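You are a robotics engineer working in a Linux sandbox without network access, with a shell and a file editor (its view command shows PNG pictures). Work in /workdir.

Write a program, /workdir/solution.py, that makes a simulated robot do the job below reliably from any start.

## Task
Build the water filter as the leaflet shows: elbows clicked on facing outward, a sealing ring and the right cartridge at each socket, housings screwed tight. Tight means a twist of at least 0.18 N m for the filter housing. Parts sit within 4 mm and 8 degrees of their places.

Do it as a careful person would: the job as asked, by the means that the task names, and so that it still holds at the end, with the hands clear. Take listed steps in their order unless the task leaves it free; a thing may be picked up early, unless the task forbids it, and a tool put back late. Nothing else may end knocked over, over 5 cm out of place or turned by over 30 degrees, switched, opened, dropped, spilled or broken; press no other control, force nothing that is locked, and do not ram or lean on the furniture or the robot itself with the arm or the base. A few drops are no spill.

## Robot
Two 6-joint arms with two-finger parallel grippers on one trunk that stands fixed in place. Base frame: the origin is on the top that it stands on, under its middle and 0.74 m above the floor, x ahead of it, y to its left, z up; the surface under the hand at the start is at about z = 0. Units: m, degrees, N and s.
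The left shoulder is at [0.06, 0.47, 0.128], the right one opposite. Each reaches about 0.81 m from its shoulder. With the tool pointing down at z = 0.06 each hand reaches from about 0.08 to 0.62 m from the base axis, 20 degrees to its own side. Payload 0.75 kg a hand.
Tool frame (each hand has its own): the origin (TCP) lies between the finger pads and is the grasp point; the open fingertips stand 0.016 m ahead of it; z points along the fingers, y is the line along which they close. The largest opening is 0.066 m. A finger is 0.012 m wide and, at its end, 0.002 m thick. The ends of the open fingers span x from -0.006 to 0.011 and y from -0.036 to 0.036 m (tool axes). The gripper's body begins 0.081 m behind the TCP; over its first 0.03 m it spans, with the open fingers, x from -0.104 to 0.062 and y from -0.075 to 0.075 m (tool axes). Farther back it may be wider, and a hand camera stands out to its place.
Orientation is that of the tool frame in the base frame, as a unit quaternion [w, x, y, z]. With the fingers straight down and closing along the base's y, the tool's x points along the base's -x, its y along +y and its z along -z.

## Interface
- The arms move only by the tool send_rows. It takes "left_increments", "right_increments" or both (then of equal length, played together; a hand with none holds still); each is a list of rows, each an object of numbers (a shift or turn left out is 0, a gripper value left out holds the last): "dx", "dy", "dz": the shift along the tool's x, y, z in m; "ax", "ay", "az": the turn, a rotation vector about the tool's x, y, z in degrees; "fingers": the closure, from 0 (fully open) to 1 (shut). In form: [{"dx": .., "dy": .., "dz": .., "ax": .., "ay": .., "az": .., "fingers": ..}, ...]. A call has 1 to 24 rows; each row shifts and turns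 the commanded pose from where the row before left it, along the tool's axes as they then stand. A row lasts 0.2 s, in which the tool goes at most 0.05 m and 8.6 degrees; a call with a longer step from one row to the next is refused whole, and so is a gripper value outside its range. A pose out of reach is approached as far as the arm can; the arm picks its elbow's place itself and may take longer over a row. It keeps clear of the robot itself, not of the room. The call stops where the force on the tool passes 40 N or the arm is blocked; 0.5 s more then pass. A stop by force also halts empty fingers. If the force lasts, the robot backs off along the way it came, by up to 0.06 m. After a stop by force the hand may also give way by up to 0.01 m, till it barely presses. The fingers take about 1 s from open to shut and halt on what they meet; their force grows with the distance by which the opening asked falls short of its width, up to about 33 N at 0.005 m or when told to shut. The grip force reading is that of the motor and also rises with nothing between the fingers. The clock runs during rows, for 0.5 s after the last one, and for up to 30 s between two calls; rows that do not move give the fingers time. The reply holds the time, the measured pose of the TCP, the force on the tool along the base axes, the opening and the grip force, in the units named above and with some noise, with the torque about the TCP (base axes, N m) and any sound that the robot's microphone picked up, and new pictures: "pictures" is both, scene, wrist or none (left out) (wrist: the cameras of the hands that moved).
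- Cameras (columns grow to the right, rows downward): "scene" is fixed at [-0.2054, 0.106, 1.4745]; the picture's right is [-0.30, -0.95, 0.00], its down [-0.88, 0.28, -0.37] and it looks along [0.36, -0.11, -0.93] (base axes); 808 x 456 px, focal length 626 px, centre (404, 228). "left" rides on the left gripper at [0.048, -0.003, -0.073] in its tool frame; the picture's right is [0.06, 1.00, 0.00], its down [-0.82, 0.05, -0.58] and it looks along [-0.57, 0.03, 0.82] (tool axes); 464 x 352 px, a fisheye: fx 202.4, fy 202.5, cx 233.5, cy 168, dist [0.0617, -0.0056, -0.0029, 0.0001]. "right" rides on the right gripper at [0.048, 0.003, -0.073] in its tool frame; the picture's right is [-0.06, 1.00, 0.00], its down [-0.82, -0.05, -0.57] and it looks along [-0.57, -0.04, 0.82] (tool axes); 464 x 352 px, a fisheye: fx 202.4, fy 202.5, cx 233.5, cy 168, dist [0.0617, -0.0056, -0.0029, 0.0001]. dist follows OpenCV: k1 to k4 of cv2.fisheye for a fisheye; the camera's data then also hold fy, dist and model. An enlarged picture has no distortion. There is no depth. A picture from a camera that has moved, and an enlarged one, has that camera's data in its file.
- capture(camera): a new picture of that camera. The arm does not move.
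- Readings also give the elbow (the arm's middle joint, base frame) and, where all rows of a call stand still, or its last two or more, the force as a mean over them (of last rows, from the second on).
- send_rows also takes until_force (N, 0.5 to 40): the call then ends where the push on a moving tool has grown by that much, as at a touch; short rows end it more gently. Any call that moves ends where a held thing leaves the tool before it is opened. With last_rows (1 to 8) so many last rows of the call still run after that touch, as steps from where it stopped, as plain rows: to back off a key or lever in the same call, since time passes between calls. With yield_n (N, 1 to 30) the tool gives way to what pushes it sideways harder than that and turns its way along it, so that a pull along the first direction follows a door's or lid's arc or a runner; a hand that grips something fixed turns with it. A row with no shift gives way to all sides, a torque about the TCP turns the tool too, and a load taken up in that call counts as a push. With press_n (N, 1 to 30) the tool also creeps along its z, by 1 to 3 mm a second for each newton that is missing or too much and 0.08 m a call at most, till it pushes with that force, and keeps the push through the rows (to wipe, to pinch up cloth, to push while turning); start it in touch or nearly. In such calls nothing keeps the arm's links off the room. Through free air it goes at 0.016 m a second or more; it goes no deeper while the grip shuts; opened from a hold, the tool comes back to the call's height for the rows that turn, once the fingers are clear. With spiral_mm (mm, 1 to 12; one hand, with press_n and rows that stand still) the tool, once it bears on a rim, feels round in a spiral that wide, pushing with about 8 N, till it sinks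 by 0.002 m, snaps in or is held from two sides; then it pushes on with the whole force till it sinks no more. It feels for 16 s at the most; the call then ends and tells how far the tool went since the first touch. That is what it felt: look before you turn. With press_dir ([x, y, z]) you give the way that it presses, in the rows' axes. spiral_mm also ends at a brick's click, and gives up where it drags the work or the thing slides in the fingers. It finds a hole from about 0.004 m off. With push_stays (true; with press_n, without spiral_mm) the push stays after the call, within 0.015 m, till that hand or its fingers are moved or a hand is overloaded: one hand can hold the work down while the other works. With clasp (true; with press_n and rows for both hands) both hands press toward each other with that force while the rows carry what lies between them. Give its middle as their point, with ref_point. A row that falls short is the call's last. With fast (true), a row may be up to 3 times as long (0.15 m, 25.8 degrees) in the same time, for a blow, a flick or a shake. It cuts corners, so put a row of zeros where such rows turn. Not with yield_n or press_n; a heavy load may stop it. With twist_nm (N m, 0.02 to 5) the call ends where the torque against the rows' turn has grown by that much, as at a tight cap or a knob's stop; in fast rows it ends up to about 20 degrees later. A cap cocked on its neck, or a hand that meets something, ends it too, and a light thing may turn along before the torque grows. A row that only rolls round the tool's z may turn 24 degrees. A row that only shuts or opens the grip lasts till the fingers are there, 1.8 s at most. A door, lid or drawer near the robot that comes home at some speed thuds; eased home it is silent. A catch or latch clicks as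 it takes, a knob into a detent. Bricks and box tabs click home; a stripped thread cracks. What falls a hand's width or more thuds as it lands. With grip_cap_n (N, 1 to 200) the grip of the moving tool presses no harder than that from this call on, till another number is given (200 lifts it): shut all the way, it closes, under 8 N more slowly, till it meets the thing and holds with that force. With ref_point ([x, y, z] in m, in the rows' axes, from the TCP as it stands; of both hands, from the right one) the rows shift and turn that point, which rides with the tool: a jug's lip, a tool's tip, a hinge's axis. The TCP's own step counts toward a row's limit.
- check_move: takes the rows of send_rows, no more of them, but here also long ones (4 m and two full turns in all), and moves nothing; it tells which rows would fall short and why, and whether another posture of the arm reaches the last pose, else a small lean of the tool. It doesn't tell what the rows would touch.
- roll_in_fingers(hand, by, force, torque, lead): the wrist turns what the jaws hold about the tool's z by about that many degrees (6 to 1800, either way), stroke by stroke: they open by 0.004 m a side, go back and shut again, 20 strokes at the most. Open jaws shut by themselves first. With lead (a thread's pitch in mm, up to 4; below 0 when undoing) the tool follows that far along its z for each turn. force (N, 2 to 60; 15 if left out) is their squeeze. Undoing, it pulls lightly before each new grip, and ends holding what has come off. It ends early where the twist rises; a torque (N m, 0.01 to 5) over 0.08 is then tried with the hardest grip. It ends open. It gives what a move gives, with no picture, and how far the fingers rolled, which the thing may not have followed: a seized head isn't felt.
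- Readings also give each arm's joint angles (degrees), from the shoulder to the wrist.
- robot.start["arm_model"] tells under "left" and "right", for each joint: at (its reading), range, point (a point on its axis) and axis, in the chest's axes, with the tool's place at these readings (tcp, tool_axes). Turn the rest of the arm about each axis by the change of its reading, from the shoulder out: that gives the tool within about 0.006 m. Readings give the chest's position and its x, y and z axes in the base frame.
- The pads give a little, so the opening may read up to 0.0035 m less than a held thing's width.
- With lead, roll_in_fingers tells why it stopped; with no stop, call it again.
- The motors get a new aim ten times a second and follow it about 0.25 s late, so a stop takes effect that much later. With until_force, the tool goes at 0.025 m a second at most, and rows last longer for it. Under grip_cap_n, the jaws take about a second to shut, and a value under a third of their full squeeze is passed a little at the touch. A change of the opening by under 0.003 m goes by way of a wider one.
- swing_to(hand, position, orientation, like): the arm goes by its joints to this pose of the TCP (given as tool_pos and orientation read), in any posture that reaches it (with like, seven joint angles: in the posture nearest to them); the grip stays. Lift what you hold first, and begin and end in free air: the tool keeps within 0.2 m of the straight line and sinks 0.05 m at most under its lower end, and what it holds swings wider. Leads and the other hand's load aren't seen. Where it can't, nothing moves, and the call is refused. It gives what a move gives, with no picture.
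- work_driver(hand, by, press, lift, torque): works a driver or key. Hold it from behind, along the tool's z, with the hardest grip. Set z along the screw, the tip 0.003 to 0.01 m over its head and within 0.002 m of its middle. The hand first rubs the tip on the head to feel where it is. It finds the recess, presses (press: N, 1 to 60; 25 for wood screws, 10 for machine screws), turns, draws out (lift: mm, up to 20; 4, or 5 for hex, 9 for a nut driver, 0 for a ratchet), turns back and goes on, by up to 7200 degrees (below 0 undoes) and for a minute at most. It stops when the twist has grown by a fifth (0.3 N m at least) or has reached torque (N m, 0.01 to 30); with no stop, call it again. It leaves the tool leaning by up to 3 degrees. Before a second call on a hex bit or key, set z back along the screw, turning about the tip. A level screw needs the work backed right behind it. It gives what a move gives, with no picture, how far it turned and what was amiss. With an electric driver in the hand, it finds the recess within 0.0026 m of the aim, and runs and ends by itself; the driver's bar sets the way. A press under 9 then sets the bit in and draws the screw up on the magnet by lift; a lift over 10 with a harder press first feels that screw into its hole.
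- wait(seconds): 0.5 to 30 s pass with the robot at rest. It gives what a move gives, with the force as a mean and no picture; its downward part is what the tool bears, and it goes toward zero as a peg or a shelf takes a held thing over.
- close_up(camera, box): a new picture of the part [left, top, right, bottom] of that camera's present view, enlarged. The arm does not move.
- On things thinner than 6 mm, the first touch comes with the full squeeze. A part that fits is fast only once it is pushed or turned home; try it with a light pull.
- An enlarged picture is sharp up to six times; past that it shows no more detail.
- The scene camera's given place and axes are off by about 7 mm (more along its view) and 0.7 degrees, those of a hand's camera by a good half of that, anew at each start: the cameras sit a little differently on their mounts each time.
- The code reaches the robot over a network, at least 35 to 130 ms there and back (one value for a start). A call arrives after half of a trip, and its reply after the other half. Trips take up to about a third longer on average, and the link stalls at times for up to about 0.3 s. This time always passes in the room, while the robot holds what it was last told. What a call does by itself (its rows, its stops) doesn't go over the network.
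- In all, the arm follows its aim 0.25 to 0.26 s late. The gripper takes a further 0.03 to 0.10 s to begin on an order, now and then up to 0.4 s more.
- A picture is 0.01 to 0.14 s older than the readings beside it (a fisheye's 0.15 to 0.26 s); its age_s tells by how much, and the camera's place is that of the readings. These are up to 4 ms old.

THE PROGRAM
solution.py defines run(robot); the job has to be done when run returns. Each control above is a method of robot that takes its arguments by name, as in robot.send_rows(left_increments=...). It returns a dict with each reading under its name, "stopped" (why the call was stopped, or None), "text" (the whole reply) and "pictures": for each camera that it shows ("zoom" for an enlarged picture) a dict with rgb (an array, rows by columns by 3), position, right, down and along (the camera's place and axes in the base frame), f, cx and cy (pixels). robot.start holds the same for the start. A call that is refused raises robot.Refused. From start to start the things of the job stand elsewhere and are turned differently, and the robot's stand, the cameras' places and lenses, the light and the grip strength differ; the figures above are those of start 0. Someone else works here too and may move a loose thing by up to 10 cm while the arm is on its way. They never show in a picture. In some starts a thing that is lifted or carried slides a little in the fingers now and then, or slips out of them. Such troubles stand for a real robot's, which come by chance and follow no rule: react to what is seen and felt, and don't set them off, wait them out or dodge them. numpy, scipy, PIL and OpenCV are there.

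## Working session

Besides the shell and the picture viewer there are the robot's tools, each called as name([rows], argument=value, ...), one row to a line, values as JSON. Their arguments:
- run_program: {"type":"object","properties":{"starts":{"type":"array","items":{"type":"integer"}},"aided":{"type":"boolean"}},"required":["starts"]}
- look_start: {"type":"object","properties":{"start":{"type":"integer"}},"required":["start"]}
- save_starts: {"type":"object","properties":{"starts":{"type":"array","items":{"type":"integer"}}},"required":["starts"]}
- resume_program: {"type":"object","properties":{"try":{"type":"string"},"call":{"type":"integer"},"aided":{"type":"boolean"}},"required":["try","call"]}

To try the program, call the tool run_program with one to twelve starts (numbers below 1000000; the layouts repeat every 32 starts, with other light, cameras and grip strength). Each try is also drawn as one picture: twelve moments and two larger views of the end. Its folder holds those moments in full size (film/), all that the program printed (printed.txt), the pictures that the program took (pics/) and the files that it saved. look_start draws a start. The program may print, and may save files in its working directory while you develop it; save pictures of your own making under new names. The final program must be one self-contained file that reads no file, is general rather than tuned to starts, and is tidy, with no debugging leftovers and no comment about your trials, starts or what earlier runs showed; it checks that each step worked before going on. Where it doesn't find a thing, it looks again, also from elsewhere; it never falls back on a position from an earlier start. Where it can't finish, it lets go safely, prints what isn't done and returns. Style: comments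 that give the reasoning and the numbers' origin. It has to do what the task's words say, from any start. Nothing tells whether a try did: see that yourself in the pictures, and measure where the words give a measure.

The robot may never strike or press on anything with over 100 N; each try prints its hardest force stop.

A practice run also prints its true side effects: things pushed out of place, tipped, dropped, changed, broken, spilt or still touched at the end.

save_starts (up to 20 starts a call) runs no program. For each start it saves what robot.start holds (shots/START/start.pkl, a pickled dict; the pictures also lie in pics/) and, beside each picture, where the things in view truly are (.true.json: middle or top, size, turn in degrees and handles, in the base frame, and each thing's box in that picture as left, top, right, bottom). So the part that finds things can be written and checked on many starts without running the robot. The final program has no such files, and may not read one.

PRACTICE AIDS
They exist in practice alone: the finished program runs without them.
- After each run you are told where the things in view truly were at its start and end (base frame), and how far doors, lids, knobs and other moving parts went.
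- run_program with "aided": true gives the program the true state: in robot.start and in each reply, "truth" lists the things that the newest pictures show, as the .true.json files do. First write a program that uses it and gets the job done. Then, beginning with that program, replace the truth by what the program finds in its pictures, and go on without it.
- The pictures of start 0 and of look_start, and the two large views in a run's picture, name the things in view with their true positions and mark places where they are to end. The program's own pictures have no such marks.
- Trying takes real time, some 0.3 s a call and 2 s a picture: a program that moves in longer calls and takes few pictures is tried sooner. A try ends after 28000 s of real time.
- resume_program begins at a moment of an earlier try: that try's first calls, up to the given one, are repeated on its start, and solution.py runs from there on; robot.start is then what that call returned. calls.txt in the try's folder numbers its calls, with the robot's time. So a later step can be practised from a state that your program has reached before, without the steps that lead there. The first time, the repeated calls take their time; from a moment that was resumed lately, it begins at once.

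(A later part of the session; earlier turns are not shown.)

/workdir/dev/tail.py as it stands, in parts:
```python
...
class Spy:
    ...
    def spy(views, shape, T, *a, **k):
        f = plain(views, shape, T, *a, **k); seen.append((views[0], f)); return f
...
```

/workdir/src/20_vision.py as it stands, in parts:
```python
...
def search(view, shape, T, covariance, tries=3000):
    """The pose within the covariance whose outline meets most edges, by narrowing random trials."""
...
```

```bash
cd /workdir/dev; cat tail.py; cat build.py; cat fz2.py; cat seg.sh tr.sh lg.sh
```

```text
# ===================== development tail =====================
import pickle, time, traceback, sys, types, os
np.set_printoptions(suppress=True, linewidth=200)
_m = types.ModuleType('sol'); sys.modules['sol'] = _m
for _k, _v in list(globals().items()):
    if isinstance(_v, (type, types.FunctionType)) and _v.__module__ == __name__ and not _k.startswith('_'):
        _v.__module__ = 'sol'; setattr(_m, _k, _v)
class Spy:
    def __init__(s, robot):
        s.r = robot; s.start = robot.start; s.Refused = robot.Refused; s.n = 0; s.f = open('spy.txt', 'w'); s.t = 0; s.t0 = time.time(); s.last = None
    def __getattr__(s, name):
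        def f(**k):
            r = getattr(s.r, name)(**k); s.n += 1; s.t = r.get('t', s.t); s.last = r.get('truth') or s.last
            d = {a: (len(b) if 'increments' in a else b) for a, b in k.items() if a != 'press_dir'}
            extra = [l for l in r['text'].split('\n') if not l.startswith(('left_', 'right_', 'chest', 't:', 'left joints', 'right joints', 'truth')) and 'times; it has' not in l]
            side = 'left' if 'left_increments' in k or k.get('hand') == 'left' else 'right'
            s.f.write(f"#{s.n} t={s.t} {name} {d} {r.get(side+'_tool_pos','')} F{r.get(side+'_contact_force','')} M{r.get(side+'_moment','')} w={r.get(side+'_grip_width','')} {' | '.join(extra)[:300]}\n"); s.f.flush()
            return r
        return f
def say(*a):
    R.f.write(f'>> {R.n} ' + ' '.join(str(x) for x in a) + '\n'); R.f.flush()
def mm(v): return np.round(np.asarray(v) * 1000, 1)
def dd(A, B):
    d = difference(A, B); M = A[:3, :3]; return f"{mm(M@d[:3])}mm {np.round(np.degrees(M@d[3:]),1)}deg"
def overlay(view, shape, T, name):
    im = np.clip(np.exp(view.log) - 12, 0, 255).astype(np.uint8); im[~view.free] = im[~view.free] // 2 + np.array([0, 60, 0], np.uint8)
    for u in projected(view, visible_edges(view, shape, T), T)[0]:
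        if np.abs(u).max() < 5000: cv2.circle(im, tuple(np.rint(u).astype(int).tolist()), 1 if view.fisheye is None and view.size[0] > 300 else 0, (255, 0, 255), -1)
    cv2.imwrite(f'o{R.n:04d}_{name}.jpg', im[:, :, ::-1])
def keep(name, *things):
    def slim(v):
        if isinstance(v, list): return [slim(x) for x in v]
        if isinstance(v, View): v = copy.copy(v); v._blurred = {}; v.log = v.log.astype(np.float16)
        return v
    pickle.dump([slim(v) for v in things], open(f'k{R.n:04d}_{name}.pkl', 'wb'))
def patch(owner, name):
    def deco(fn):
        old = owner[name] if isinstance(owner, dict) else getattr(owner, name)
        new = lambda *a, **k: fn(old, *a, **k)
        owner.__setitem__(name, new) if isinstance(owner, dict) else setattr(owner, name, new)
    return deco
G = globals(); LAST = []
@patch(G, 'fit_near')
def _(old, view, shape, T, cov):
    f = old(view, shape, T, cov); LAST.append((view, shape, T, cov, f)); return f
def lastfit(name):
    if not LAST: return ''
    v, shape, T, cov, f = max(LAST, key=lambda e: e[4].support); n = len(LAST); overlay(v, shape, f.pose, name)
    if f.support < .8: keep(name, v, shape.__self__, T, cov)
    LAST.clear(); return f"sup {f.support:.2f} n{f.count}" + (f" x{n}" if n > 1 else '')
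@patch(Handling, 'see')
def _(old, s, arm, part, *a):
    T = part.pose; ok = old(s, arm, part, *a); say('see', ok, lastfit('see'), dd(T, part.pose)); return ok
@patch(Handling, 'see_held')
def _(old, s, arm):
    T = arm.in_hand; ok = old(s, arm); d = difference(inv(T), inv(arm.in_hand))
    say('held', ok, lastfit('held'), 'tool-in-part', mm(d[:3]), np.round(np.degrees(d[3:]), 1), 'w', arm.width, ('foot ' + dd(s.goal, arm.tool @ arm.in_hand)) if getattr(s, 'goal', None) is not None else ''); return ok
@patch(Handling, 'inspect')
def _(old, s, part):
    if not part.is_in_doubt: return
    T = part.pose; G['INSPECT'] = True
    try: old(s, part)
    finally: G['INSPECT'] = False
    say('inspect', part.name, dd(T, part.pose), 'tilt', round(part.tilt), 'mid', mm(part.middle))
INSPECT = False
@patch(G, 'orientation')
def _(old, views, part):
    f = old(views, part)
    if INSPECT:
        say('orientation', round(f.support, 2), len(views)); keep('inspect', views, part)
        for i, v in enumerate(views): overlay(v, part.outline, f.pose, f'inspect{i}')
    return f
@patch(Handling, 'check_surroundings')
def _(old, s, arm, target, tool):
    LAST.clear()
    try: old(s, arm, target, tool)
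    finally:
        say('around', *[f"{shape.__self__.name[:3]} {f.support:.2f}/{f.visible/len(shape(apply(inv(T),v.eye)).arrays()[0]):.1f} {mm(apply(f.pose,shape.__self__.centroid)-apply(T,shape.__self__.centroid))}" for v, shape, T, cov, f in LAST]); LAST.clear()
@patch(Planner, 'plan')
def _(old, s, part, seat, direct_only=False):
    t = time.process_time(); m = old(s, part, seat, direct_only)
    if not direct_only: say('PLAN', part.name, mm(part.middle), 'tilt', round(part.tilt), 'NONE' if m.arm is None else f"cost {m.cost:.1f} {m.arm.side} lean {angle((m.rest@m.grip)[:3,2],-Z):.0f} grip {angle(m.grip[:3,2],-Z):.0f} {mm(m.grip[:3,3])}", '' if m.stage is None else f'stage {mm(m.stage[:3,3])} {angle(m.stage[:3,2],Z):.0f}', f'{time.process_time()-t:.0f}s')
    return m
@patch(Fitting, 'find_base')
def _(old, s, arm):
    B = s.bench.base.pose; plain = G['fit']; seen = []
    def spy(views, shape, T, *a, **k):
        f = plain(views, shape, T, *a, **k); seen.append((views[0], f)); return f
    G['fit'] = spy
    try: b = old(s, arm)
    finally: G['fit'] = plain
    v, f = max(seen, key=lambda e: e[1].support); overlay(v, base_outline, f.pose, 'base')
    if b is None: keep('base', v, B)
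    say('base', f'sup {f.support:.2f} n{f.count}', None if b is None else dd(B, b), '' if b is None else 'local ' + dd(s.bench.base.pose, b)); return b
@patch(Handling, 'lower')
def _(old, s, arm, goal, height, step):
    s.goal = goal; n = R.n; r = old(s, arm, goal, height, step); say(f'lower {height*1000:.0f} ({R.n-n})', dd(goal, arm.tool @ arm.in_hand), 'F', arm.reading('contact_force')); return r
@patch(Fitting, 'is_seated')
def _(old, s, part, seat, arm=None):
    s.goal = None; r = old(s, part, seat, arm); say('SEATED', part.name, r); return r
@patch(Fitting, 'stroke')
def _(old, s, h):
    arm, g, d = old(s, h); say('stroke', arm.side, d, 'lean', round(angle(g[:3, 2], -Z))); return arm, g, d
@patch(Fitting, 'spout_miss')
def _(old, s, arm, elbow):
    LAST.clear(); r = old(s, arm, elbow); say('SPOUT', elbow.name, None if r is None else round(r, 1), lastfit('spout')); return r
@patch(Fitting, 'swivel')
def _(old, s, elbow, degrees):
    say('TROUBLE (soft) swivel', degrees); return old(s, elbow, degrees)
@patch(Fitting, 'twist')
def _(old, s, arm):
    r = old(s, arm); say('twist', round(r, 2), 'z', mm(arm.tool[2, 3]), 'F', arm.reading('contact_force')); return r
@patch(Calibration, 'sight')
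def _(old, s, arm, view, mark):
    E = mark.pose; r = old(s, arm, view, mark)
    if mark is not s.base: say('board', arm.side, None if r is None else dd(E, r))
    return r
@patch(Bench, 'survey')
def _(old, s):
    t = time.process_time(); old(s); say('SURVEY', f'{time.process_time()-t:.0f}s', 'missing', [p.name for p in s.parts if p.pose is None], 'leaflet', s.leaflet is not None, [b.found for b in s.boards], 'base', mm(s.base.pose[:2, 3]), round(heading(s.base.pose[:3, 0]), 1))
@patch(Trouble, '__init__')
def _(old, s, *a):
    old(s, *a); say('TROUBLE', *a)
def checkpoint(job):
    link = job.bench.link; r, rep = link.robot, link.reply; link.robot = None; link.reply = {k: v for k, v in rep.items() if k != 'pictures'}
    pickle.dump(job, open(f'ck_{R.n}.pkl', 'wb')); link.robot, link.reply = r, rep
@patch(Job, 'do')
def _(old, s, parts, seat):
    try: _do(old, s, parts, seat)
    except Trouble: raise
    except Exception: say('BUG', traceback.format_exc()); raise
def _do(old, s, parts, seat):
    if not s.is_done(parts, seat):
        checkpoint(s); say('STEP', parts[0].name, f't={R.t} real={time.time()-R.t0:.0f} cpu={time.process_time():.0f}')
        if STOP_AT and parts[0].kind == STOP_AT: s.finish = lambda: None; raise KeyboardInterrupt
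    old(s, parts, seat)
@patch(Handling, 'pick')
def _(old, s, part, move):
    r = old(s, part, move)
    if not r: say('TROUBLE (soft) put back')
    return r
@patch(Handling, 'lay_down')
def _(old, s, arm):
    say('TROUBLE (soft) lay down'); old(s, arm)
@patch(Planner, 'blocker')
def _(old, s, part):
    r = old(s, part)
    if r is not None: say('TROUBLE (soft) blocker', r.name, mm(r.middle))
    return r
@patch(Job, 'recover')
def _(old, s):
    say('RECOVER'); old(s)
@patch(Fitting, 'screw')
def _(old, s, h):
    checkpoint(JOB); say('SCREW'); return old(s, h)
START = os.getcwd().split('start')[-1]
EARLY, LATE = ('99', '121'), ('82', '79')
@patch(Fitting, 'insert')
def _(old, s, arm, seat):
    if arm.holding.kind == 'elbow' and START in EARLY:
        say('SABOTAGE'); old(s, arm, seat @ pose(axes=rz(25 if arm.holding.colour == 'blue' else -10))); return seat
    return old(s, arm, seat)
DONE = []
@patch(Fitting, 'face_outward')
def _(old, s, elbow, arm=None):
    if arm is None:
        checkpoint(JOB); say('STEP last check', elbow.name)
    if arm is None and START in LATE and elbow not in DONE:
        DONE.append(elbow); say('SABOTAGE'); elbow.pose = s.bench.base.pose @ elbow.seat; s.swivel(elbow, 12 if elbow.colour == 'blue' else -30)
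    return old(s, elbow, arm)
_run = run
def run(robot):
    global R, JOB
    R = Spy(robot); RESUME = RESUMES.get(os.getcwd().split('start')[-1])
    try:
        if RESUME:
            JOB = pickle.load(open(f'/workdir/runs/{RESUME[0]}/ck_{RESUME[1]}.pkl', 'rb')); link = JOB.bench.link
            link.robot, link.reply, R.n = R, {**link.reply, **R.start}, RESUME[1]; JOB.prepare = lambda: None
        else: JOB = Job(R)
        job = JOB; plain = G['Job']
        if RESUME: del JOB.prepare; plain.prepare = lambda s: None
        G['Job'] = lambda r: job
        _run(R)
    except KeyboardInterrupt: pass
    except Exception: say(traceback.format_exc()); print(traceback.format_exc()[-700:])
    say('END', f't={R.t} real={time.time()-R.t0:.0f} cpu={time.process_time():.0f}')
"""build.py [final] | [run call] [stop=kind]"""
import glob,sys
text='\n\n'.join(open(f).read().rstrip('\n')+'\n' for f in sorted(glob.glob('/workdir/src/*.py')))
a=sys.argv[1:]
if a!=['final']:
    stop=[x[5:] for x in a if x.startswith('stop=')]; a=[x for x in a if not x.startswith('stop=')]
    text+=open('/workdir/dev/tail.py').read()+f"RESUMES={ {x.split("start")[1]:(x,int(n)) for x,n in zip(a[::2],a[1::2])} }\nSTOP_AT={stop[0] if stop else None!r}\n"
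open('/workdir/solution.py','w').write(text); compile(text,'s','exec'); print(text.count('\n'),'lines')
import glob,re,numpy as np
out=[]
for f in sorted(glob.glob('/workdir/runs/03[5-9]*_start*/spy.txt')+glob.glob('/workdir/runs/04*_start*/spy.txt')):
    for l in open(f):
        m=re.match(r'#(\d+) t=\S+ send_rows (\{.*?\}) \[(.*?)\] F\[(.*?)\] M\[.*?\] w=(\S+)',l)
        if m:
            F=[float(x) for x in m.group(4).split(',')]
            if F[2]<-6: out.append((F[2],f.split('/')[3],m.group(1),m.group(2)[:50],m.group(3),m.group(5)))
print(len(out))
for o in sorted(out)[:45]: print(*o)
#!/bin/bash
# seg.sh run first last [width]
awk -v a=$2 -v b=$3 '{n=($1==">>")?$2:substr($1,2)} n+0>=a && n+0<=b' /workdir/runs/$1/spy.txt | grep -v "close_up\|capture" | sed -E "s/send_rows //; s/_increments//; s/'//g" | cut -c1-${4:-170}
#!/bin/bash
# troubles of all runs with this prefix
for r in /workdir/runs/$1_*; do echo "== $(basename $r): $(tail -1 $r/printed.txt)"; grep ">>" $r/spy.txt | grep -E "TROUBLE|BUG|False|END|Error|missing \['" | grep -v " board " | cut -c4-${2:-130} | head -${3:-14}; grep -c "stopped.*force on the tool passed\|blocked" $r/spy.txt;  grep -o "^#[0-9]* .*heard: [a-z, ]*" $r/spy.txt | sed -E 's/^(#[0-9]+) .*heard: /\1 /' | tr '\n' ' '; echo; done
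#!/bin/bash
# brief log of a run
grep ">>" /workdir/runs/$1/spy.txt | grep -E "STEP|PLAN|TROUBLE|SURVEY|BUG|False|None|END|stroke|orientation|inspect|Error" | grep -v " board " | cut -c4-${2:-170}
```

```bash
cd /workdir/dev; ./seg.sh 042_start65 861 960 330 | cut -c1-330 | head -150
```

```text
>> 861 orientation 0.83 3
>> 861 inspect filter housing [0.1 0.  0.1]mm [-0.1 -0.   0.1]deg tilt 90 mid [ 447.8 -160.4   26.6]
>> 861 PLAN filter housing [ 447.8 -160.4   26.6] tilt 90 cost 4.9 right lean 10 grip 80 [ -3.9   0.  113.7]  2s
#862 t=1436.9 {right: 17} [0.4447, -0.0965, 0.127] F[-5.6, -5.4, -0.9] M[0.01, 0.0, -0.01] w=0.0662 
>> 863 board right None
>> 863 around fil 0.49/0.3 [-2.5 -0.6 -0. ]
#864 t=1438.3 {right: 2, grip_cap_n: 200} [0.4448, -0.0964, 0.127] F[-4.9, -4.4, -2.1] M[0.01, -0.04, -0.03] w=0.0662 
#865 t=1439.9 {right: 5} [0.4467, -0.1092, 0.0881] F[5.6, 5.0, -0.3] M[-0.08, 0.06, -0.01] w=0.0662 
>> 866 see True sup 0.90 n77 [-2.4  0.3 -5.5]mm [1.2 0.1 0.3]deg
#867 t=1441.9 {right: 6} [0.4422, -0.1128, 0.0587] F[6.6, 5.3, -0.2] M[-0.06, 0.09, 0.0] w=0.0662 
#868 t=1442.9 {right: 2} [0.441, -0.1116, 0.0561] F[0.9, 0.8, 1.3] M[-0.11, 0.07, -0.01] w=0.0662 
>> 869 see True sup 0.80 n55 [ 1.  -0.4  0.3]mm [-0.1 -0.   0.1]deg
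#870 t=1444.8 {right: 6} [0.443, -0.1166, 0.0344] F[-0.1, 0.6, 1.4] M[-0.07, 0.1, 0.0] w=0.0662 
#871 t=1445.8 {right: 2} [0.4432, -0.1177, 0.03] F[0.0, -0.3, 1.0] M[-0.06, 0.07, 0.01] w=0.0662 
#872 t=1447.5 {right: 2, grip_cap_n: 200} [0.4431, -0.1177, 0.0298] F[-0.9, -0.6, 4.3] M[-0.03, -0.05, -0.02] w=0.053 
#873 t=1449.5 {right: 7} [0.443, -0.1182, 0.068] F[1.8, 1.0, -3.3] M[0.08, -0.11, -0.01] w=0.053 
>> 874 held True sup 0.93 n42 tool-in-part [ 0.2 -0.1 -0.1] [ 0.1 -1.5 -0.5] w 0.053 
#875 t=1454.0 {right: 15} [0.2423, -0.2392, 0.1621] F[1.7, 2.0, -0.1] M[0.01, 0.08, 0.09] w=0.053 
>> 876 base sup 0.97 n145 [-0.8  0.8  1.2]mm [0.2 0.  0.1]deg local [-0.5  1.5  1.2]mm [0.2 0.  0.1]deg
>> 877 held True sup 0.91 n40 tool-in-part [-0.7  0.1  0. ] [-0.   2.8  0. ] w 0.053 
#878 t=1458.2 {right: 15} [0.1575, -0.117, 0.2665] F[1.0, 3.1, -0.4] M[-0.09, -0.07, -0.08] w=0.053 
>> 879 held True sup 0.93 n41 tool-in-part [-0.5 -0.   0.2] [-0.   1.   0.1] w 0.053 
#880 t=1459.9 {right: 5} [0.1568, -0.1166, 0.2547] F[0.6, -0.5, 0.4] M[-0.1, -0.03, -0.06] w=0.053 
#881 t=1461.5 {right: 5} [0.1574, -0.1162, 0.2426] F[-0.6, 0.6, 0.5] M[0.0, 0.01, -0.07] w=0.053 
#882 t=1463.1 {right: 5} [0.1593, -0.117, 0.2302] F[0.0, -0.1, 1.2] M[-0.1, 0.0, -0.08] w=0.053 
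#883 t=1464.7 {right: 5} [0.1609, -0.1174, 0.2182] F[-0.1, -0.6, -0.4] M[0.1, -0.07, 0.11] w=0.053 
#884 t=1466.5 {right: 5} [0.1601, -0.1166, 0.2054] F[0.6, 0.7, 1.3] M[-0.13, -0.02, -0.06] w=0.053 
#885 t=1468.0 {right: 5} [0.1619, -0.1172, 0.1924] F[-0.3, 0.6, 0.3] M[-0.14, -0.04, -0.01] w=0.053 
#886 t=1469.6 {right: 5} [0.1619, -0.1179, 0.1804] F[-0.4, 1.2, 1.0] M[-0.11, -0.05, -0.05] w=0.053 
#887 t=1471.0 {right: 4} [0.1621, -0.1171, 0.1738] F[0.9, -0.5, 0.4] M[-0.02, -0.06, 0.01] w=0.053 
>> 887 lower 13 (8) [ 0.1  0.9 13. ]mm [ 0.1 -0.3 -0.3]deg F [ 0.9 -0.5  0.4]
>> 888 held True sup 0.95 n42 tool-in-part [ 0.4 -0.  -0.2] [ 0.  -0.6 -0. ] w 0.053 foot [ 0.2  0.1 13.4]mm [-0.5 -0.4 -0.3]deg
#889 t=1472.2 {right: 3} [0.1637, -0.1184, 0.1702] F[-0.4, 0.2, 3.9] M[-0.09, 0.0, 0.0] w=0.053 
#890 t=1473.2 {right: 2} [0.1636, -0.1184, 0.1702] F[0.5, -0.5, 6.0] M[0.17, 0.03, -0.1] w=0.053 
#891 t=1474.2 {right: 2} [0.1638, -0.1182, 0.1702] F[0.7, -1.2, 7.3] M[0.16, 0.01, 0.1] w=0.053 
#892 t=1475.4 {right: 2} [0.1619, -0.1192, 0.1705] F[-0.3, 0.4, 0.8] M[-0.03, 0.04, 0.03] w=0.053 
#893 t=1476.3 {right: 2} [0.1627, -0.1189, 0.1703] F[-2.2, -2.2, 2.6] M[-0.2, 0.07, -0.02] w=0.053 
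#894 t=1477.3 {right: 2} [0.1633, -0.1174, 0.1702] F[-1.5, -0.8, 2.3] M[-0.14, -0.03, -0.04] w=0.053 
#895 t=1478.5 {right: 3} [0.1622, -0.1179, 0.1684] F[0.3, 2.7, 0.8] M[0.26, 0.07, 0.0] w=0.053 
#896 t=1479.7 {right: 3} [0.1631, -0.1186, 0.1657] F[-0.8, 0.8, 4.1] M[-0.14, 0.01, -0.02] w=0.053 
#897 t=1480.8 {right: 3} [0.1633, -0.1184, 0.1653] F[-0.3, 0.5, 5.5] M[-0.22, 0.09, -0.02] w=0.053 
#898 t=1482.0 {right: 3} [0.1627, -0.1179, 0.165] F[-1.8, 0.5, 8.5] M[-0.23, 0.09, -0.04] w=0.053 
>> 898 lower 1 (4) [-0.6  2.7  5.3]mm [ 0.9 -0.2  0.1]deg F [-1.8  0.5  8.5]
>> 899 held True sup 0.95 n42 tool-in-part [-0.1  0.   0. ] [-0.   1.3  0.1] w 0.053 foot [-0.7  5.3  5.3]mm [ 2.3 -0.1  0.1]deg
#900 t=1498.8 {right: 4, press_n: 8, spiral_mm: 3} [0.1622, -0.1164, 0.1627] F[-2.8, -7.6, 6.9] M[0.22, 0.07, 0.12] w=0.053 the right tool went since the first touch: [-0.0004, 0.0018, -0.0015]
>> 901 held True sup 0.96 n43 tool-in-part [ 0.8 -0.1 -0.7] [ 0.1 -1.6 -0.3] w 0.053 foot [-1.8  4.8  4.2]mm [ 0.5 -0.  -2.3]deg
#902 t=1500.5 {right: 5} [0.1618, -0.1201, 0.1656] F[-1.0, 0.4, -4.2] M[-0.02, 0.1, -0.02] w=0.053 
#903 t=1502.1 {right: 5} [0.167, -0.1193, 0.1745] F[1.4, 1.5, -1.5] M[-0.13, -0.04, -0.01] w=0.053 
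#904 t=1503.5 {right: 4} [0.1624, -0.1193, 0.1725] F[-0.1, 0.1, -0.5] M[0.0, -0.01, -0.03] w=0.053 
>> 904 lower 13 (3) [-1.  -0.1 12.7]mm [0.  0.1 0.1]deg F [-0.1  0.1 -0.5]
>> 905 held True sup 0.96 n43 tool-in-part [ 0.1  0.1 -0.2] [-0.   1.4  0. ] w 0.053 foot [-1.1  2.9 12.9]mm [1.4 0.3 0.1]deg
#906 t=1504.7 {right: 3} [0.1634, -0.1187, 0.1704] F[-2.0, -1.4, 1.6] M[0.06, 0.11, 0.07] w=0.053 
#907 t=1505.7 {right: 2} [0.163, -0.1185, 0.1674] F[-2.2, -1.1, 0.5] M[0.15, 0.25, 0.04] w=0.053 
#908 t=1506.7 {right: 2} [0.1646, -0.1201, 0.168] F[-0.1, 2.1, -2.1] M[0.0, 0.27, 0.02] w=0.053 
#909 t=1507.7 {right: 2} [0.1637, -0.1189, 0.1678] F[-3.8, -3.8, 3.5] M[-0.33, 0.34, 0.0] w=0.053 
#910 t=1508.6 {right: 2} [0.163, -0.119, 0.1686] F[-2.4, 1.0, -2.7] M[0.16, 0.4, 0.14] w=0.053 
#911 t=1509.6 {right: 2} [0.1633, -0.1189, 0.169] F[-5.2, -1.6, 3.0] M[-0.17, 0.47, 0.03] w=0.053 
#912 t=1510.8 {right: 3} [0.1657, -0.1186, 0.1675] F[-2.5, -0.5, 4.4] M[-0.04, 0.66, 0.13] w=0.053 
#913 t=1512.2 {right: 4} [0.1615, -0.1194, 0.1639] F[-4.3, -3.8, 6.8] M[0.22, 0.5, 0.12] w=0.0531 
#914 t=1513.5 {right: 4} [0.162, -0.1194, 0.1637] F[-7.5, -9.3, 10.5] M[-0.32, 0.4, -0.07] w=0.0531 
>> 914 lower 1 (3) [-2.7  1.2  4.2]mm [ 0.7 -0.2  0.8]deg F [-7.5 -9.3 10.5]
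>> 915 held True sup 0.96 n44 tool-in-part [-0.2 -0.2  0.7] [ 0.  -0.3 -0.1] w 0.0531 foot [-3.  -0.2  4.2]mm [ 0.3 -0.1  0.8]deg
#916 t=1520.4 {right: 4, press_n: 8, spiral_mm: 3} [0.1628, -0.1267, 0.1645] F[0.3, 7.3, 8.5] M[0.01, 0.39, 0.13] w=0.0531 the right tool went since the first touch: [0.0006, -0.0067, 0.0012]
>> 917 held True sup 1.00 n46 tool-in-part [ 0.2  0.1 -0.2] [ 0.1  0.8 -0.6] w 0.0531 foot [-2.7 -2.2  6.1]mm [ 2.5  0.1 -1.1]deg
#918 t=1522.0 {right: 5} [0.1604, -0.1203, 0.164] F[1.0, 8.3, -1.7] M[0.31, 0.37, -0.03] w=0.0531 
#919 t=1523.6 {right: 5} [0.1601, -0.1214, 0.1672] F[-0.8, -1.2, -2.9] M[-0.35, 0.16, -0.01] w=0.0531 
#920 t=1525.0 {right: 4} [0.163, -0.1185, 0.1743] F[-0.2, -1.0, -2.7] M[0.0, -0.04, 0.07] w=0.0531 
#921 t=1526.3 {right: 4} [0.1648, -0.1183, 0.1711] F[-0.3, 1.2, 1.0] M[-0.03, 0.0, 0.03] w=0.0531 
>> 921 lower 13 (4) [ 1.6  0.9 11.4]mm [ 0.2  0.4 -0.7]deg F [-0.3  1.2  1. ]
>> 922 held True sup 0.93 n41 tool-in-part [-0.4  0.3  0.3] [-0.   1.1 -0.1] w 0.0531 foot [ 1.6  2.8 11.2]mm [ 1.3  0.5 -0.7]deg
#923 t=1527.6 {right: 3} [0.163, -0.1158, 0.1697] F[0.7, -1.0, 1.4] M[-0.04, 0.02, 0.03] w=0.0531 
#924 t=1528.8 {right: 3} [0.1633, -0.1159, 0.1695] F[1.2, -0.1, 5.5] M[-0.24, 0.04, -0.04] w=0.0531 
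#925 t=1529.9 {right: 3} [0.163, -0.116, 0.1696] F[1.5, 1.3, 7.4] M[0.06, 0.09, -0.02] w=0.0531 
>> 925 lower 1 (2) [0.2 1.7 9.6]mm [ 0.6 -0.1  0.1]deg F [1.5 1.3 7.4]
>> 926 held True sup 0.96 n43 tool-in-part [ 0.1 -0.  -0.1] [-0.  -0.8  0.1] w 0.0531 foot [0.5 0.3 9.6]mm [-0.2 -0.3  0.1]deg
#927 t=1535.6 {right: 4, press_n: 8, spiral_mm: 3} [0.162, -0.1158, 0.1654] F[0.4, -1.5, -0.9] M[-0.17, 0.02, 0.13] w=0.0531 the right tool went since the first touch: [-0.001, -0.0002, -0.0044] | stopped in row 4 (right hand): it sank and bears again, or is held from two sides; the commanded pose is now the measured one
>> 928 held True sup 0.80 n37 tool-in-part [ 0.5 -0.2 -0.3] [ 0.1 -1.7 -0.1] w 0.0531 foot [-2.4 -3.7  5.6]mm [-2.3  0.5  0.7]deg
#929 t=1537.4 {right: 5} [0.1626, -0.1186, 0.1699] F[1.4, 2.3, -0.8] M[-0.11, -0.04, -0.05] w=0.0531 
#930 t=1538.6 {right: 3} [0.1635, -0.1191, 0.1718] F[2.1, 1.0, -2.4] M[0.04, 0.02, 0.1] w=0.0531 
>> 930 lower 13 (2) [ 0.5 -0.6 12.3]mm [-0.3  0.1 -0.1]deg F [ 2.1  1.  -2.4]
>> 931 held True sup 0.96 n44 tool-in-part [ 0.2 -0.  -0.1] [ 0.  -1.  -0.1] w 0.0531 foot [ 0.4 -2.4 12.4]mm [-1.3  0.2 -0.1]deg
#932 t=1539.8 {right: 3} [0.1628, -0.1176, 0.1688] F[0.4, -1.1, 3.9] M[-0.28, -0.01, -0.03] w=0.0531 
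#933 t=1540.8 {right: 2} [0.1629, -0.1174, 0.1686] F[1.5, 2.1, 5.1] M[0.1, 0.03, 0.03] w=0.0531 
#934 t=1541.8 {right: 2} [0.1625, -0.1178, 0.1687] F[-1.9, 2.4, 6.2] M[0.06, 0.04, -0.1] w=0.0531 
#935 t=1542.7 {right: 2} [0.1618, -0.1189, 0.165] F[0.2, 1.6, -2.8] M[0.02, 0.03, 0.01] w=0.0531 
#936 t=1543.9 {right: 3} [0.1611, -0.1182, 0.1703] F[-0.5, 1.1, -2.7] M[-0.07, -0.02, -0.02] w=0.0531 
#937 t=1544.9 {right: 2} [0.1643, -0.1174, 0.1705] F[-1.0, -2.4, -1.2] M[0.1, 0.01, 0.08] w=0.0531 
#938 t=1546.0 {right: 3} [0.1608, -0.1176, 0.1687] F[0.0, 0.9, 1.7] M[-0.12, 0.02, -0.02] w=0.0531 
#939 t=1547.4 {right: 3} [0.1634, -0.1179, 0.1685] F[-0.4, -0.3, 2.8] M[-0.08, 0.07, -0.03] w=0.0531 
#940 t=1548.7 {right: 4} [0.1617, -0.1166, 0.1683] F[-0.1, 1.6, 7.4] M[0.1, 0.16, -0.02] w=0.0531 
>> 940 lower 1 (3) [-1.2  2.   9.5]mm [0.4 0.  0.1]deg F [-0.1  1.6  7.4]
>> 941 held True sup 0.98 n45 tool-in-part [ 0.7 -0.2 -0.3] [ 0.1 -2.1 -0.1] w 0.0531 foot [-1.2 -1.7 10. ]mm [-1.7 -0.1  0.1]deg
#942 t=1555.0 {right: 4, press_n: 8, spiral_mm: 3} [0.1621, -0.12, 0.1627] F[-1.4, -1.2, 0.4] M[-0.25, -0.02, -0.09] w=0.0531 the right tool went since the first touch: [0.0001, -0.0034, -0.0056] | stopped in row 4 (right hand): it sank and bears again, or is held from two sides; the commanded pose is now the measured one
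>> 943 held True sup 0.98 n44 tool-in-part [-0.2 -0.1  1.3] [-0.1  2.1  0.3] w 0.0531 foot [-0.8 -2.9  4.7]mm [0.  0.  0.5]deg
#944 t=1556.7 {right: 5} [0.1614, -0.1196, 0.1628] F[1.3, 3.2, -9.4] M[0.29, 0.0, 0.02] w=0.0531 
#945 t=1558.2 {right: 5} [0.1619, -0.1199, 0.1636] F[1.2, 2.5, -14.8] M[-0.12, -0.1, 0.1] w=0.0531 
#946 t=1559.6 {right: 4} [0.1641, -0.1202, 0.1669] F[2.7, 1.7, -16.9] M[-0.27, 0.13, 0.08] w=0.0531 
#947 t=1561.0 {right: 4} [0.1652, -0.1199, 0.1683] F[2.0, 0.8, -17.9] M[-0.36, 0.4, 0.08] w=0.0531 
#948 t=1562.5 {right: 5} [0.1658, -0.1194, 0.1708] F[3.1, 0.9, -20.1] M[-0.07, 0.65, 0.01] w=0.0531 
>> 948 lower 13 (5) [-1.3 -0.6 12.5]mm [-0.   1.9 -0.9]deg F [  3.1   0.9 -20.1]
>> 949 held True sup 0.96 n43 tool-in-part [-0.2  0.1 -0.1] [ 0.  -0.3 -0.2] w 0.0531 foot [-1.6 -1.2 12.3]mm [-0.4  2.  -0.9]deg
#950 t=1564.0 {right: 4} [0.1626, -0.1174, 0.1705] F[2.4, 0.0, -12.4] M[-0.24, 0.71, -0.03] w=0.0533 
#951 t=1565.0 {right: 2} [0.1606, -0.1184, 0.1677] F[1.7, -0.7, -12.2] M[-0.07, 0.71, 0.08] w=0.0533 
#952 t=1565.9 {right: 2} [0.1597, -0.1176, 0.1721] F[0.5, 0.3, -2.2] M[-0.1, -0.03, -0.03] w=0.0533 
#953 t=1567.5 {right: 5} [0.1639, -0.1171, 0.1709] F[1.5, 1.4, -3.3] M[0.08, -0.01, 0.06] w=0.0533 
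#954 t=1568.5 {right: 2} [0.1619, -0.1178, 0.1691] F[1.2, 0.9, -1.4] M[-0.01, 0.01, -0.04] w=0.0533 
#955 t=1569.4 {right: 2} [0.1637, -0.1186, 0.1686] F[0.8, 1.1, -0.2] M[0.05, -0.01, 0.05] w=0.0533 
#956 t=1570.6 {right: 3} [0.1615, -0.1196, 0.1676] F[-0.2, -0.1, 0.9] M[-0.09, 0.02, -0.06] w=0.0533 
#957 t=1571.9 {right: 3} [0.1613, -0.119, 0.1643] F[0.5, 0.0, 0.5] M[0.05, -0.05, 0.09] w=0.0533 
#958 t=1573.0 {right: 3} [0.1588, -0.1183, 0.163] F[-2.4, -3.7, 4.5] M[-0.2, -0.18, -0.11] w=0.0532 
#959 t=1574.4 {right: 4} [0.1591, -0.1181, 0.1628] F[-3.9, -10.1, 6.2] M[0.03, -0.19, 0.16] w=0.0532 
>> 959 lower 1 (4) [-2.8  2.1  4.8]mm [ 0.7 -0.2  0.8]deg F [ -3.9 -10.1   6.2]
>> 960 held True sup 0.98 n44 tool-in-part [-0.3 -0.   0.2] [ 0.1 -0.8 -0.3] w 0.0532 foot [-3.1  0.2  4.5]mm [-0.1 -0.   0.8]deg
```

```bash
cd /workdir/dev; cat > sp.py <<'E'
import glob,re
for f in sorted(glob.glob('/workdir/runs/03*_start*/spy.txt')+glob.glob('/workdir/runs/04*_start*/spy.txt')):
    step=None; lines=open(f).read().split('\n'); grip=None
    for i,l in enumerate(lines):
        if ' STEP ' in l: step=' '.join(l.split()[3:5])
        m=re.search(r'PLAN .* grip (\d+)',l)
        if m: grip=m.group(1)
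        if 'spiral_mm' in l:
            before=[x for x in lines[max(0,i-4):i] if 'foot' in x][-1:]
            after=[x for x in lines[i+1:i+4] if 'foot' in x][:1]
            g=lambda x: re.search(r'foot (\[.*?\])',x[0]).group(1) if x else ''
            went=re.search(r'first touch: (\[.*?\])',l); st=re.search(r'hand\): (.{0,30})',l)
            print(f.split('/')[3], l.split()[0], step, 'grip',grip, g(before), '->', g(after), went and went.group(1), st and st.group(1), 'snap' in l)
E
python3 sp.py
```

```text
035_start33 #148 blue elbow grip 40 [ 0.6 -2.1 11.6] -> [-0.7 -3.4 -1.1] [0.0002, -0.0018, -0.0129] it sank and bears again, or is False
035_start40 #641 filter housing grip 80 [2.2 0.2 3.2] -> [ 1.9 -4.4  2.1] [-0.0015, -0.0039, -0.0026] it sank and bears again, or is False
035_start40 #829 filter housing grip 80 [0.7 0.5 3.3] -> [0.7 0.4 3. ] [0.0003, 0.0005, -0.0004] None False
035_start40 #844 filter housing grip 80 [-0.3  1.7  8. ] -> [-2.2 -0.6  2. ] [-0.0013, -0.0009, -0.0065] it sank and bears again, or is False
039_start45 #114 blue elbow grip 20 [ 0.8 -0.6 12.2] -> [-2.8  1.1 -1.2] [-0.0037, 0.0021, -0.0137] it sank and bears again, or is True
039_start46 #420 carbon cartridge grip 70 [ 1.6 -0.6 23.6] -> [-4.6  2.4 24.2] [-0.0059, 0.0048, -0.0015] None False
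039_start46 #432 carbon cartridge grip 70 [ 0.7  0.7 23.8] -> [-0.9  2.1 16.1] [0.0004, -0.0011, -0.0054] None False
039_start49 #666 filter housing grip 80 [0.6 3.  3.2] -> [-0.2  4.6  1.9] [-0.0006, 0.0017, -0.0008] None False
039_start59 #776 filter housing grip 60 [ 0.6  0.6 11.7] -> [ -3.3 -18.1 -29.8] [-0.0052, -0.0112, -0.0414] it sank and bears again, or is False
040_start38 #118 blue elbow grip 0 [-1.4  1.8 12.2] -> [ 0.5  0.2 -0.7] [0.003, -0.002, -0.0161] it sank and bears again, or is True
040_start50 #120 blue elbow grip 0 [-0.7  1.5 12.8] -> [ 1.5  0.9 -0.7] [0.0021, -0.0012, -0.0142] it sank and bears again, or is True
040_start55 #109 blue elbow grip 0 [-0.7  0.9 11.5] -> [ 2.2  0.4 12. ] [0.002, -0.0016, -0.0002] None False
040_start55 #121 blue elbow grip 0 [ 0.7  1.  11.9] -> [ 1.7  2.2 11.7] [0.0005, 0.001, -0.0001] None False
040_start55 #136 blue elbow grip 0 [-0.1  0.6 11.9] -> [-0.8  1.9 11.3] [-0.0004, 0.0009, -0.0005] None False
040_start55 #277 green elbow grip 0 [-0.7 -1.6 13.7] -> [ 0.1 -0.2  0.2] [0.0011, 0.0002, -0.0007] it sank and bears again, or is True
040_start60 #170 green elbow grip 0 [ 0.1  0.6 12.8] -> [ 3.3  2.7 -1.1] [0.0027, 0.001, -0.0146] it sank and bears again, or is True
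042_start107 #608 filter housing grip 80 [0.2 0.2 7.6] -> [-0.1  2.9  1.7] [-0.0015, 0.0018, -0.0063] it sank and bears again, or is False
042_start64 #934 filter housing grip 60 [0.1 0.9 3.3] -> [-0.3  0.9  3. ] [-0.0001, -0.0005, -0.0012] None False
042_start65 #272 green elbow grip 10 [-1.5 -0.1 13.6] ->  [0.0027, 0.0003, -0.0142] it sank and bears again, or is True
042_start65 #900 filter housing grip 80 [-0.7  5.3  5.3] -> [-1.8  4.8  4.2] [-0.0004, 0.0018, -0.0015] None False
042_start65 #916 filter housing grip 80 [-3.  -0.2  4.2] -> [-2.7 -2.2  6.1] [0.0006, -0.0067, 0.0012] None False
042_start65 #927 filter housing grip 80 [0.5 0.3 9.6] -> [-2.4 -3.7  5.6] [-0.001, -0.0002, -0.0044] it sank and bears again, or is False
042_start65 #942 filter housing grip 80 [-1.2 -1.7 10. ] -> [-0.8 -2.9  4.7] [0.0001, -0.0034, -0.0056] it sank and bears again, or is False
042_start65 #961 filter housing grip 80 [-3.1  0.2  4.5] -> [-4.   0.5  5.1] [-0.0002, -0.0025, -0.0003] None False
042_start65 #976 filter housing grip 80 [-0.3  1.6 10.3] -> [-3.6  1.   4.8] [-0.0046, 0.0011, -0.0073] None False
042_start65 #995 filter housing grip 80 [-0.5  2.5  4.2] -> [-1.9  2.5  4.7] [-0.0002, -0.0007, -0.0009] None False
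042_start71 #116 blue elbow grip 0 [ 0.6  0.9 12.7] ->  [0.0006, 0.004, -0.0148] it sank and bears again, or is True
042_start73 #304 membrane cartridge grip 80 [ 0.7  0.6 25.7] -> [ 0.5 -4.1  5.1] [-0.0051, -0.0035, -0.0225] it sank and bears again, or is False
```

```bash
cd /workdir/dev; python3 fz2.py; grep -n "STEM_TOP\|SPIGOT_TOP\|SOCKET_TOP\|^SLAB\|^LEVELS" ../src/30_shapes.py | head; sed -n 120,150p ../src/30_shapes.py
```

```text
154
-24.8 042_start65 1000 {'right_increments': 24} 0.1988, -0.0615, 0.3552 0.053
-22.5 042_start65 999 {'right_increments': 14} 0.1531, -0.1161, 0.2263 0.0537
-20.1 042_start65 948 {'right_increments': 5} 0.1658, -0.1194, 0.1708 0.0531
-17.9 042_start65 947 {'right_increments': 4} 0.1652, -0.1199, 0.1683 0.0531
-16.9 042_start65 946 {'right_increments': 4} 0.1641, -0.1202, 0.1669 0.0531
-16.1 040_start55 772 {'left_increments': 14, 'twist_nm': 0.15} 0.28, 0.0072, 0.1517 0.0531
-16.0 042_start65 981 {'right_increments': 4} 0.1614, -0.1181, 0.1655 0.0531
-15.7 042_start65 982 {'right_increments': 4} 0.1638, -0.1178, 0.1684 0.0531
-14.8 042_start65 945 {'right_increments': 5} 0.1619, -0.1199, 0.1636 0.0531
-14.4 042_start73 666 {'right_increments': 14, 'twist_nm': 0.15} 0.2605, -0.0264, 0.1475 0.0533
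-13.1 040_start55 771 {'left_increments': 24, 'twist_nm': 0.15} 0.2786, 0.0039, 0.1519 0.0531
-12.8 039_start45 740 {'left_increments': 24, 'twist_nm': 0.15} 0.1486, -0.0452, 0.1531 0.0533
-12.8 039_start52 645 {'left_increments': 3} 0.3154, 0.0053, 0.1504 0.0532
-12.8 042_start99 554 {'right_increments': 14, 'twist_nm': 0.15} 0.3242, -0.0472, 0.1503 0.0534
-12.6 039_start45 585 {'right_increments': 14, 'twist_nm': 0.15} 0.2243, -0.0691, 0.1507 0.053
-12.6 039_start59 507 {'right_increments': 11, 'twist_nm': 0.15} 0.3264, -0.011, 0.1502 0.0532
-12.4 042_start65 950 {'right_increments': 4} 0.1626, -0.1174, 0.1705 0.0533
-12.2 042_start65 951 {'right_increments': 2} 0.1606, -0.1184, 0.1677 0.0533
-11.6 042_start99 815 {'left_increments': 14, 'twist_nm': 0.15} 0.1489, -0.0431, 0.1602 0.0549
-11.5 042_start73 684 {'right_increments': 24, 'twist_nm': 0.15} 0.2592, -0.0277, 0.1475 0.0539
-11.2 040_start56 644 {'right_increments': 24, 'twist_nm': 0.15} 0.2349, -0.0141, 0.1557 0.0549
-11.2 042_start99 813 {'left_increments': 24, 'twist_nm': 0.15} 0.1491, -0.0434, 0.1612 0.0549
-11.1 038_start42 633 {'right_increments': 14, 'twist_nm': 0.15} 0.3361, -0.0539, 0.1477 0.053
-11.1 042_start79 924 {'right_increments': 3} 0.2343, -0.154, 0.0608 0.0322
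-11.0 042_start65 984 {'right_increments': 4} 0.1636, -0.118, 0.168 0.0532
-10.9 038_start42 570 {'right_increments': 24, 'twist_nm': 0.15} 0.3343, -0.0548, 0.1553 0.0546
-10.6 042_start65 980 {'right_increments': 5} 0.1604, -0.1185, 0.1643 0.0531
-10.6 042_start82 673 {'right_increments': 14, 'twist_nm': 0.15} 0.2339, -0.0893, 0.1474 0.0531
-10.6 042_start99 814 {'left_increments': 24, 'twist_nm': 0.15} 0.149, -0.0432, 0.1606 0.0549
-10.4 038_start42 571 {'right_increments': 24, 'twist_nm': 0.15} 0.3347, -0.0551, 0.1545 0.0546
-10.4 042_start65 979 {'right_increments': 5} 0.1582, -0.1189, 0.1616 0.0531
-10.3 042_start65 985 {'right_increments': 3} 0.163, -0.1189, 0.1661 0.0532
-10.2 040_start35 709 {'right_increments': 24, 'twist_nm': 0.15} 0.3218, -0.0433, 0.1534 0.0541
-10.1 039_start58 616 {'right_increments': 24, 'twist_nm': 0.15} 0.2733, -0.0351, 0.1512 0.0547
-10.0 038_start42 572 {'right_increments': 14, 'twist_nm': 0.15} 0.3345, -0.0554, 0.1544 0.0546
-10.0 039_start45 730 {'left_increments': 24, 'twist_nm': 0.15} 0.149, -0.045, 0.1571 0.0533
-9.9 039_start45 731 {'left_increments': 14, 'twist_nm': 0.15} 0.1492, -0.0451, 0.1568 0.0533
-9.9 042_start68 910 {'right_increments': 14, 'twist_nm': 0.15} 0.2288, -0.0074, 0.1541 0.0535
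-9.9 042_start79 969 {'right_increments': 3} 0.4494, -0.0762, 0.0606 0.0323
-9.8 040_start63 543 {'right_increments': 24, 'twist_nm': 0.15} 0.3236, -0.0261, 0.1503 0.0535
-9.8 041_start75 136 {'right_increments': 3} 0.2394, -0.1327, 0.0649 0.0325
-9.7 039_start49 601 {'right_increments': 24, 'twist_nm': 0.15} 0.2717, -0.0913, 0.1479 0.054
-9.6 035_start34 586 {'right_increments': 24, 'twist_nm': 0.15} 0.3435, -0.0488, 0.1519 0.0549
-9.6 038_start41 497 {'left_increments': 14, 'twist_nm': 0.15} 0.313, 0.0292, 0.1532 0.0538
-9.6 039_start45 583 {'right_increments': 24, 'twist_nm': 0.15} 0.2262, -0.0692, 0.1521 0.053
7:SLAB = np.array([0.27, 0.13, 0.030])
9:SOCKET_TOP, SOCKET_RADIUS, SOCKET_BORE, SPIGOT_TOP = 0.0485, 0.023, 0.0178, 0.054
11:STEM_TOP, STEM_RADIUS = 0.044, 0.0042
34:SLAB_FACE = box((-0.1332, 0.1332), (-0.064, 0.064), (0.028,))
35:SOCKET_SOLIDS = [lathe((SOCKET_RADIUS, SLAB[2]), (SOCKET_RADIUS, SOCKET_TOP), centre=c, n=16) for c in SOCKETS]
42:        edges.silhouette(circle(SOCKET_BORE, SOCKET_TOP, centre), DARK_INSIDE, 0.003)
106:LEVELS = (0.0, BOARD[2], SLAB[2])
228:    entry = clears = STEM_TOP - SLAB[2]
289:    attitudes = [(ry(0), LEVELS + (RIB_TOP, SOCKET_TOP), [0]), (ry(15), LEVELS, range(0, 360, 45)),
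293:    entry = clears = SOCKET_TOP - SLAB[2]
    # In wide pictures of the table, what it must show of its outline and colour to count as found.
    # Each lies between what the true part and what the best look-alike get.
    least_support, least_colour = 0.65, 0.0
    # The share of its outline that it must show in an enlarged picture.
    seen = 0.7
    # How it may be laid down on its side.
    lying = [ry(90)]
    # Fitting it: the height of its foot when seated; how far above that it meets its guide, and
    # clears all below it; from how high above the seat it is let go; and the push (N) that seats it.
    level, entry, clears, drop, push = SLAB[2], 0.0, 0.0, 0.0, 0

    def __init__(self, name, colour):
        self.name, self.colour = name, colour
        self.pose = None
        # Its pose on the base, once it has been fitted there.
        self.seat = None

    @property
    def centroid(self):
        return Z * self.height / 2

    @property
    def middle(self):
        return apply(self.pose, self.centroid)

    @property
    def tilt(self):
        return angle(self.pose[:3, 2], Z)

    @property
    def is_in_doubt(self):
```

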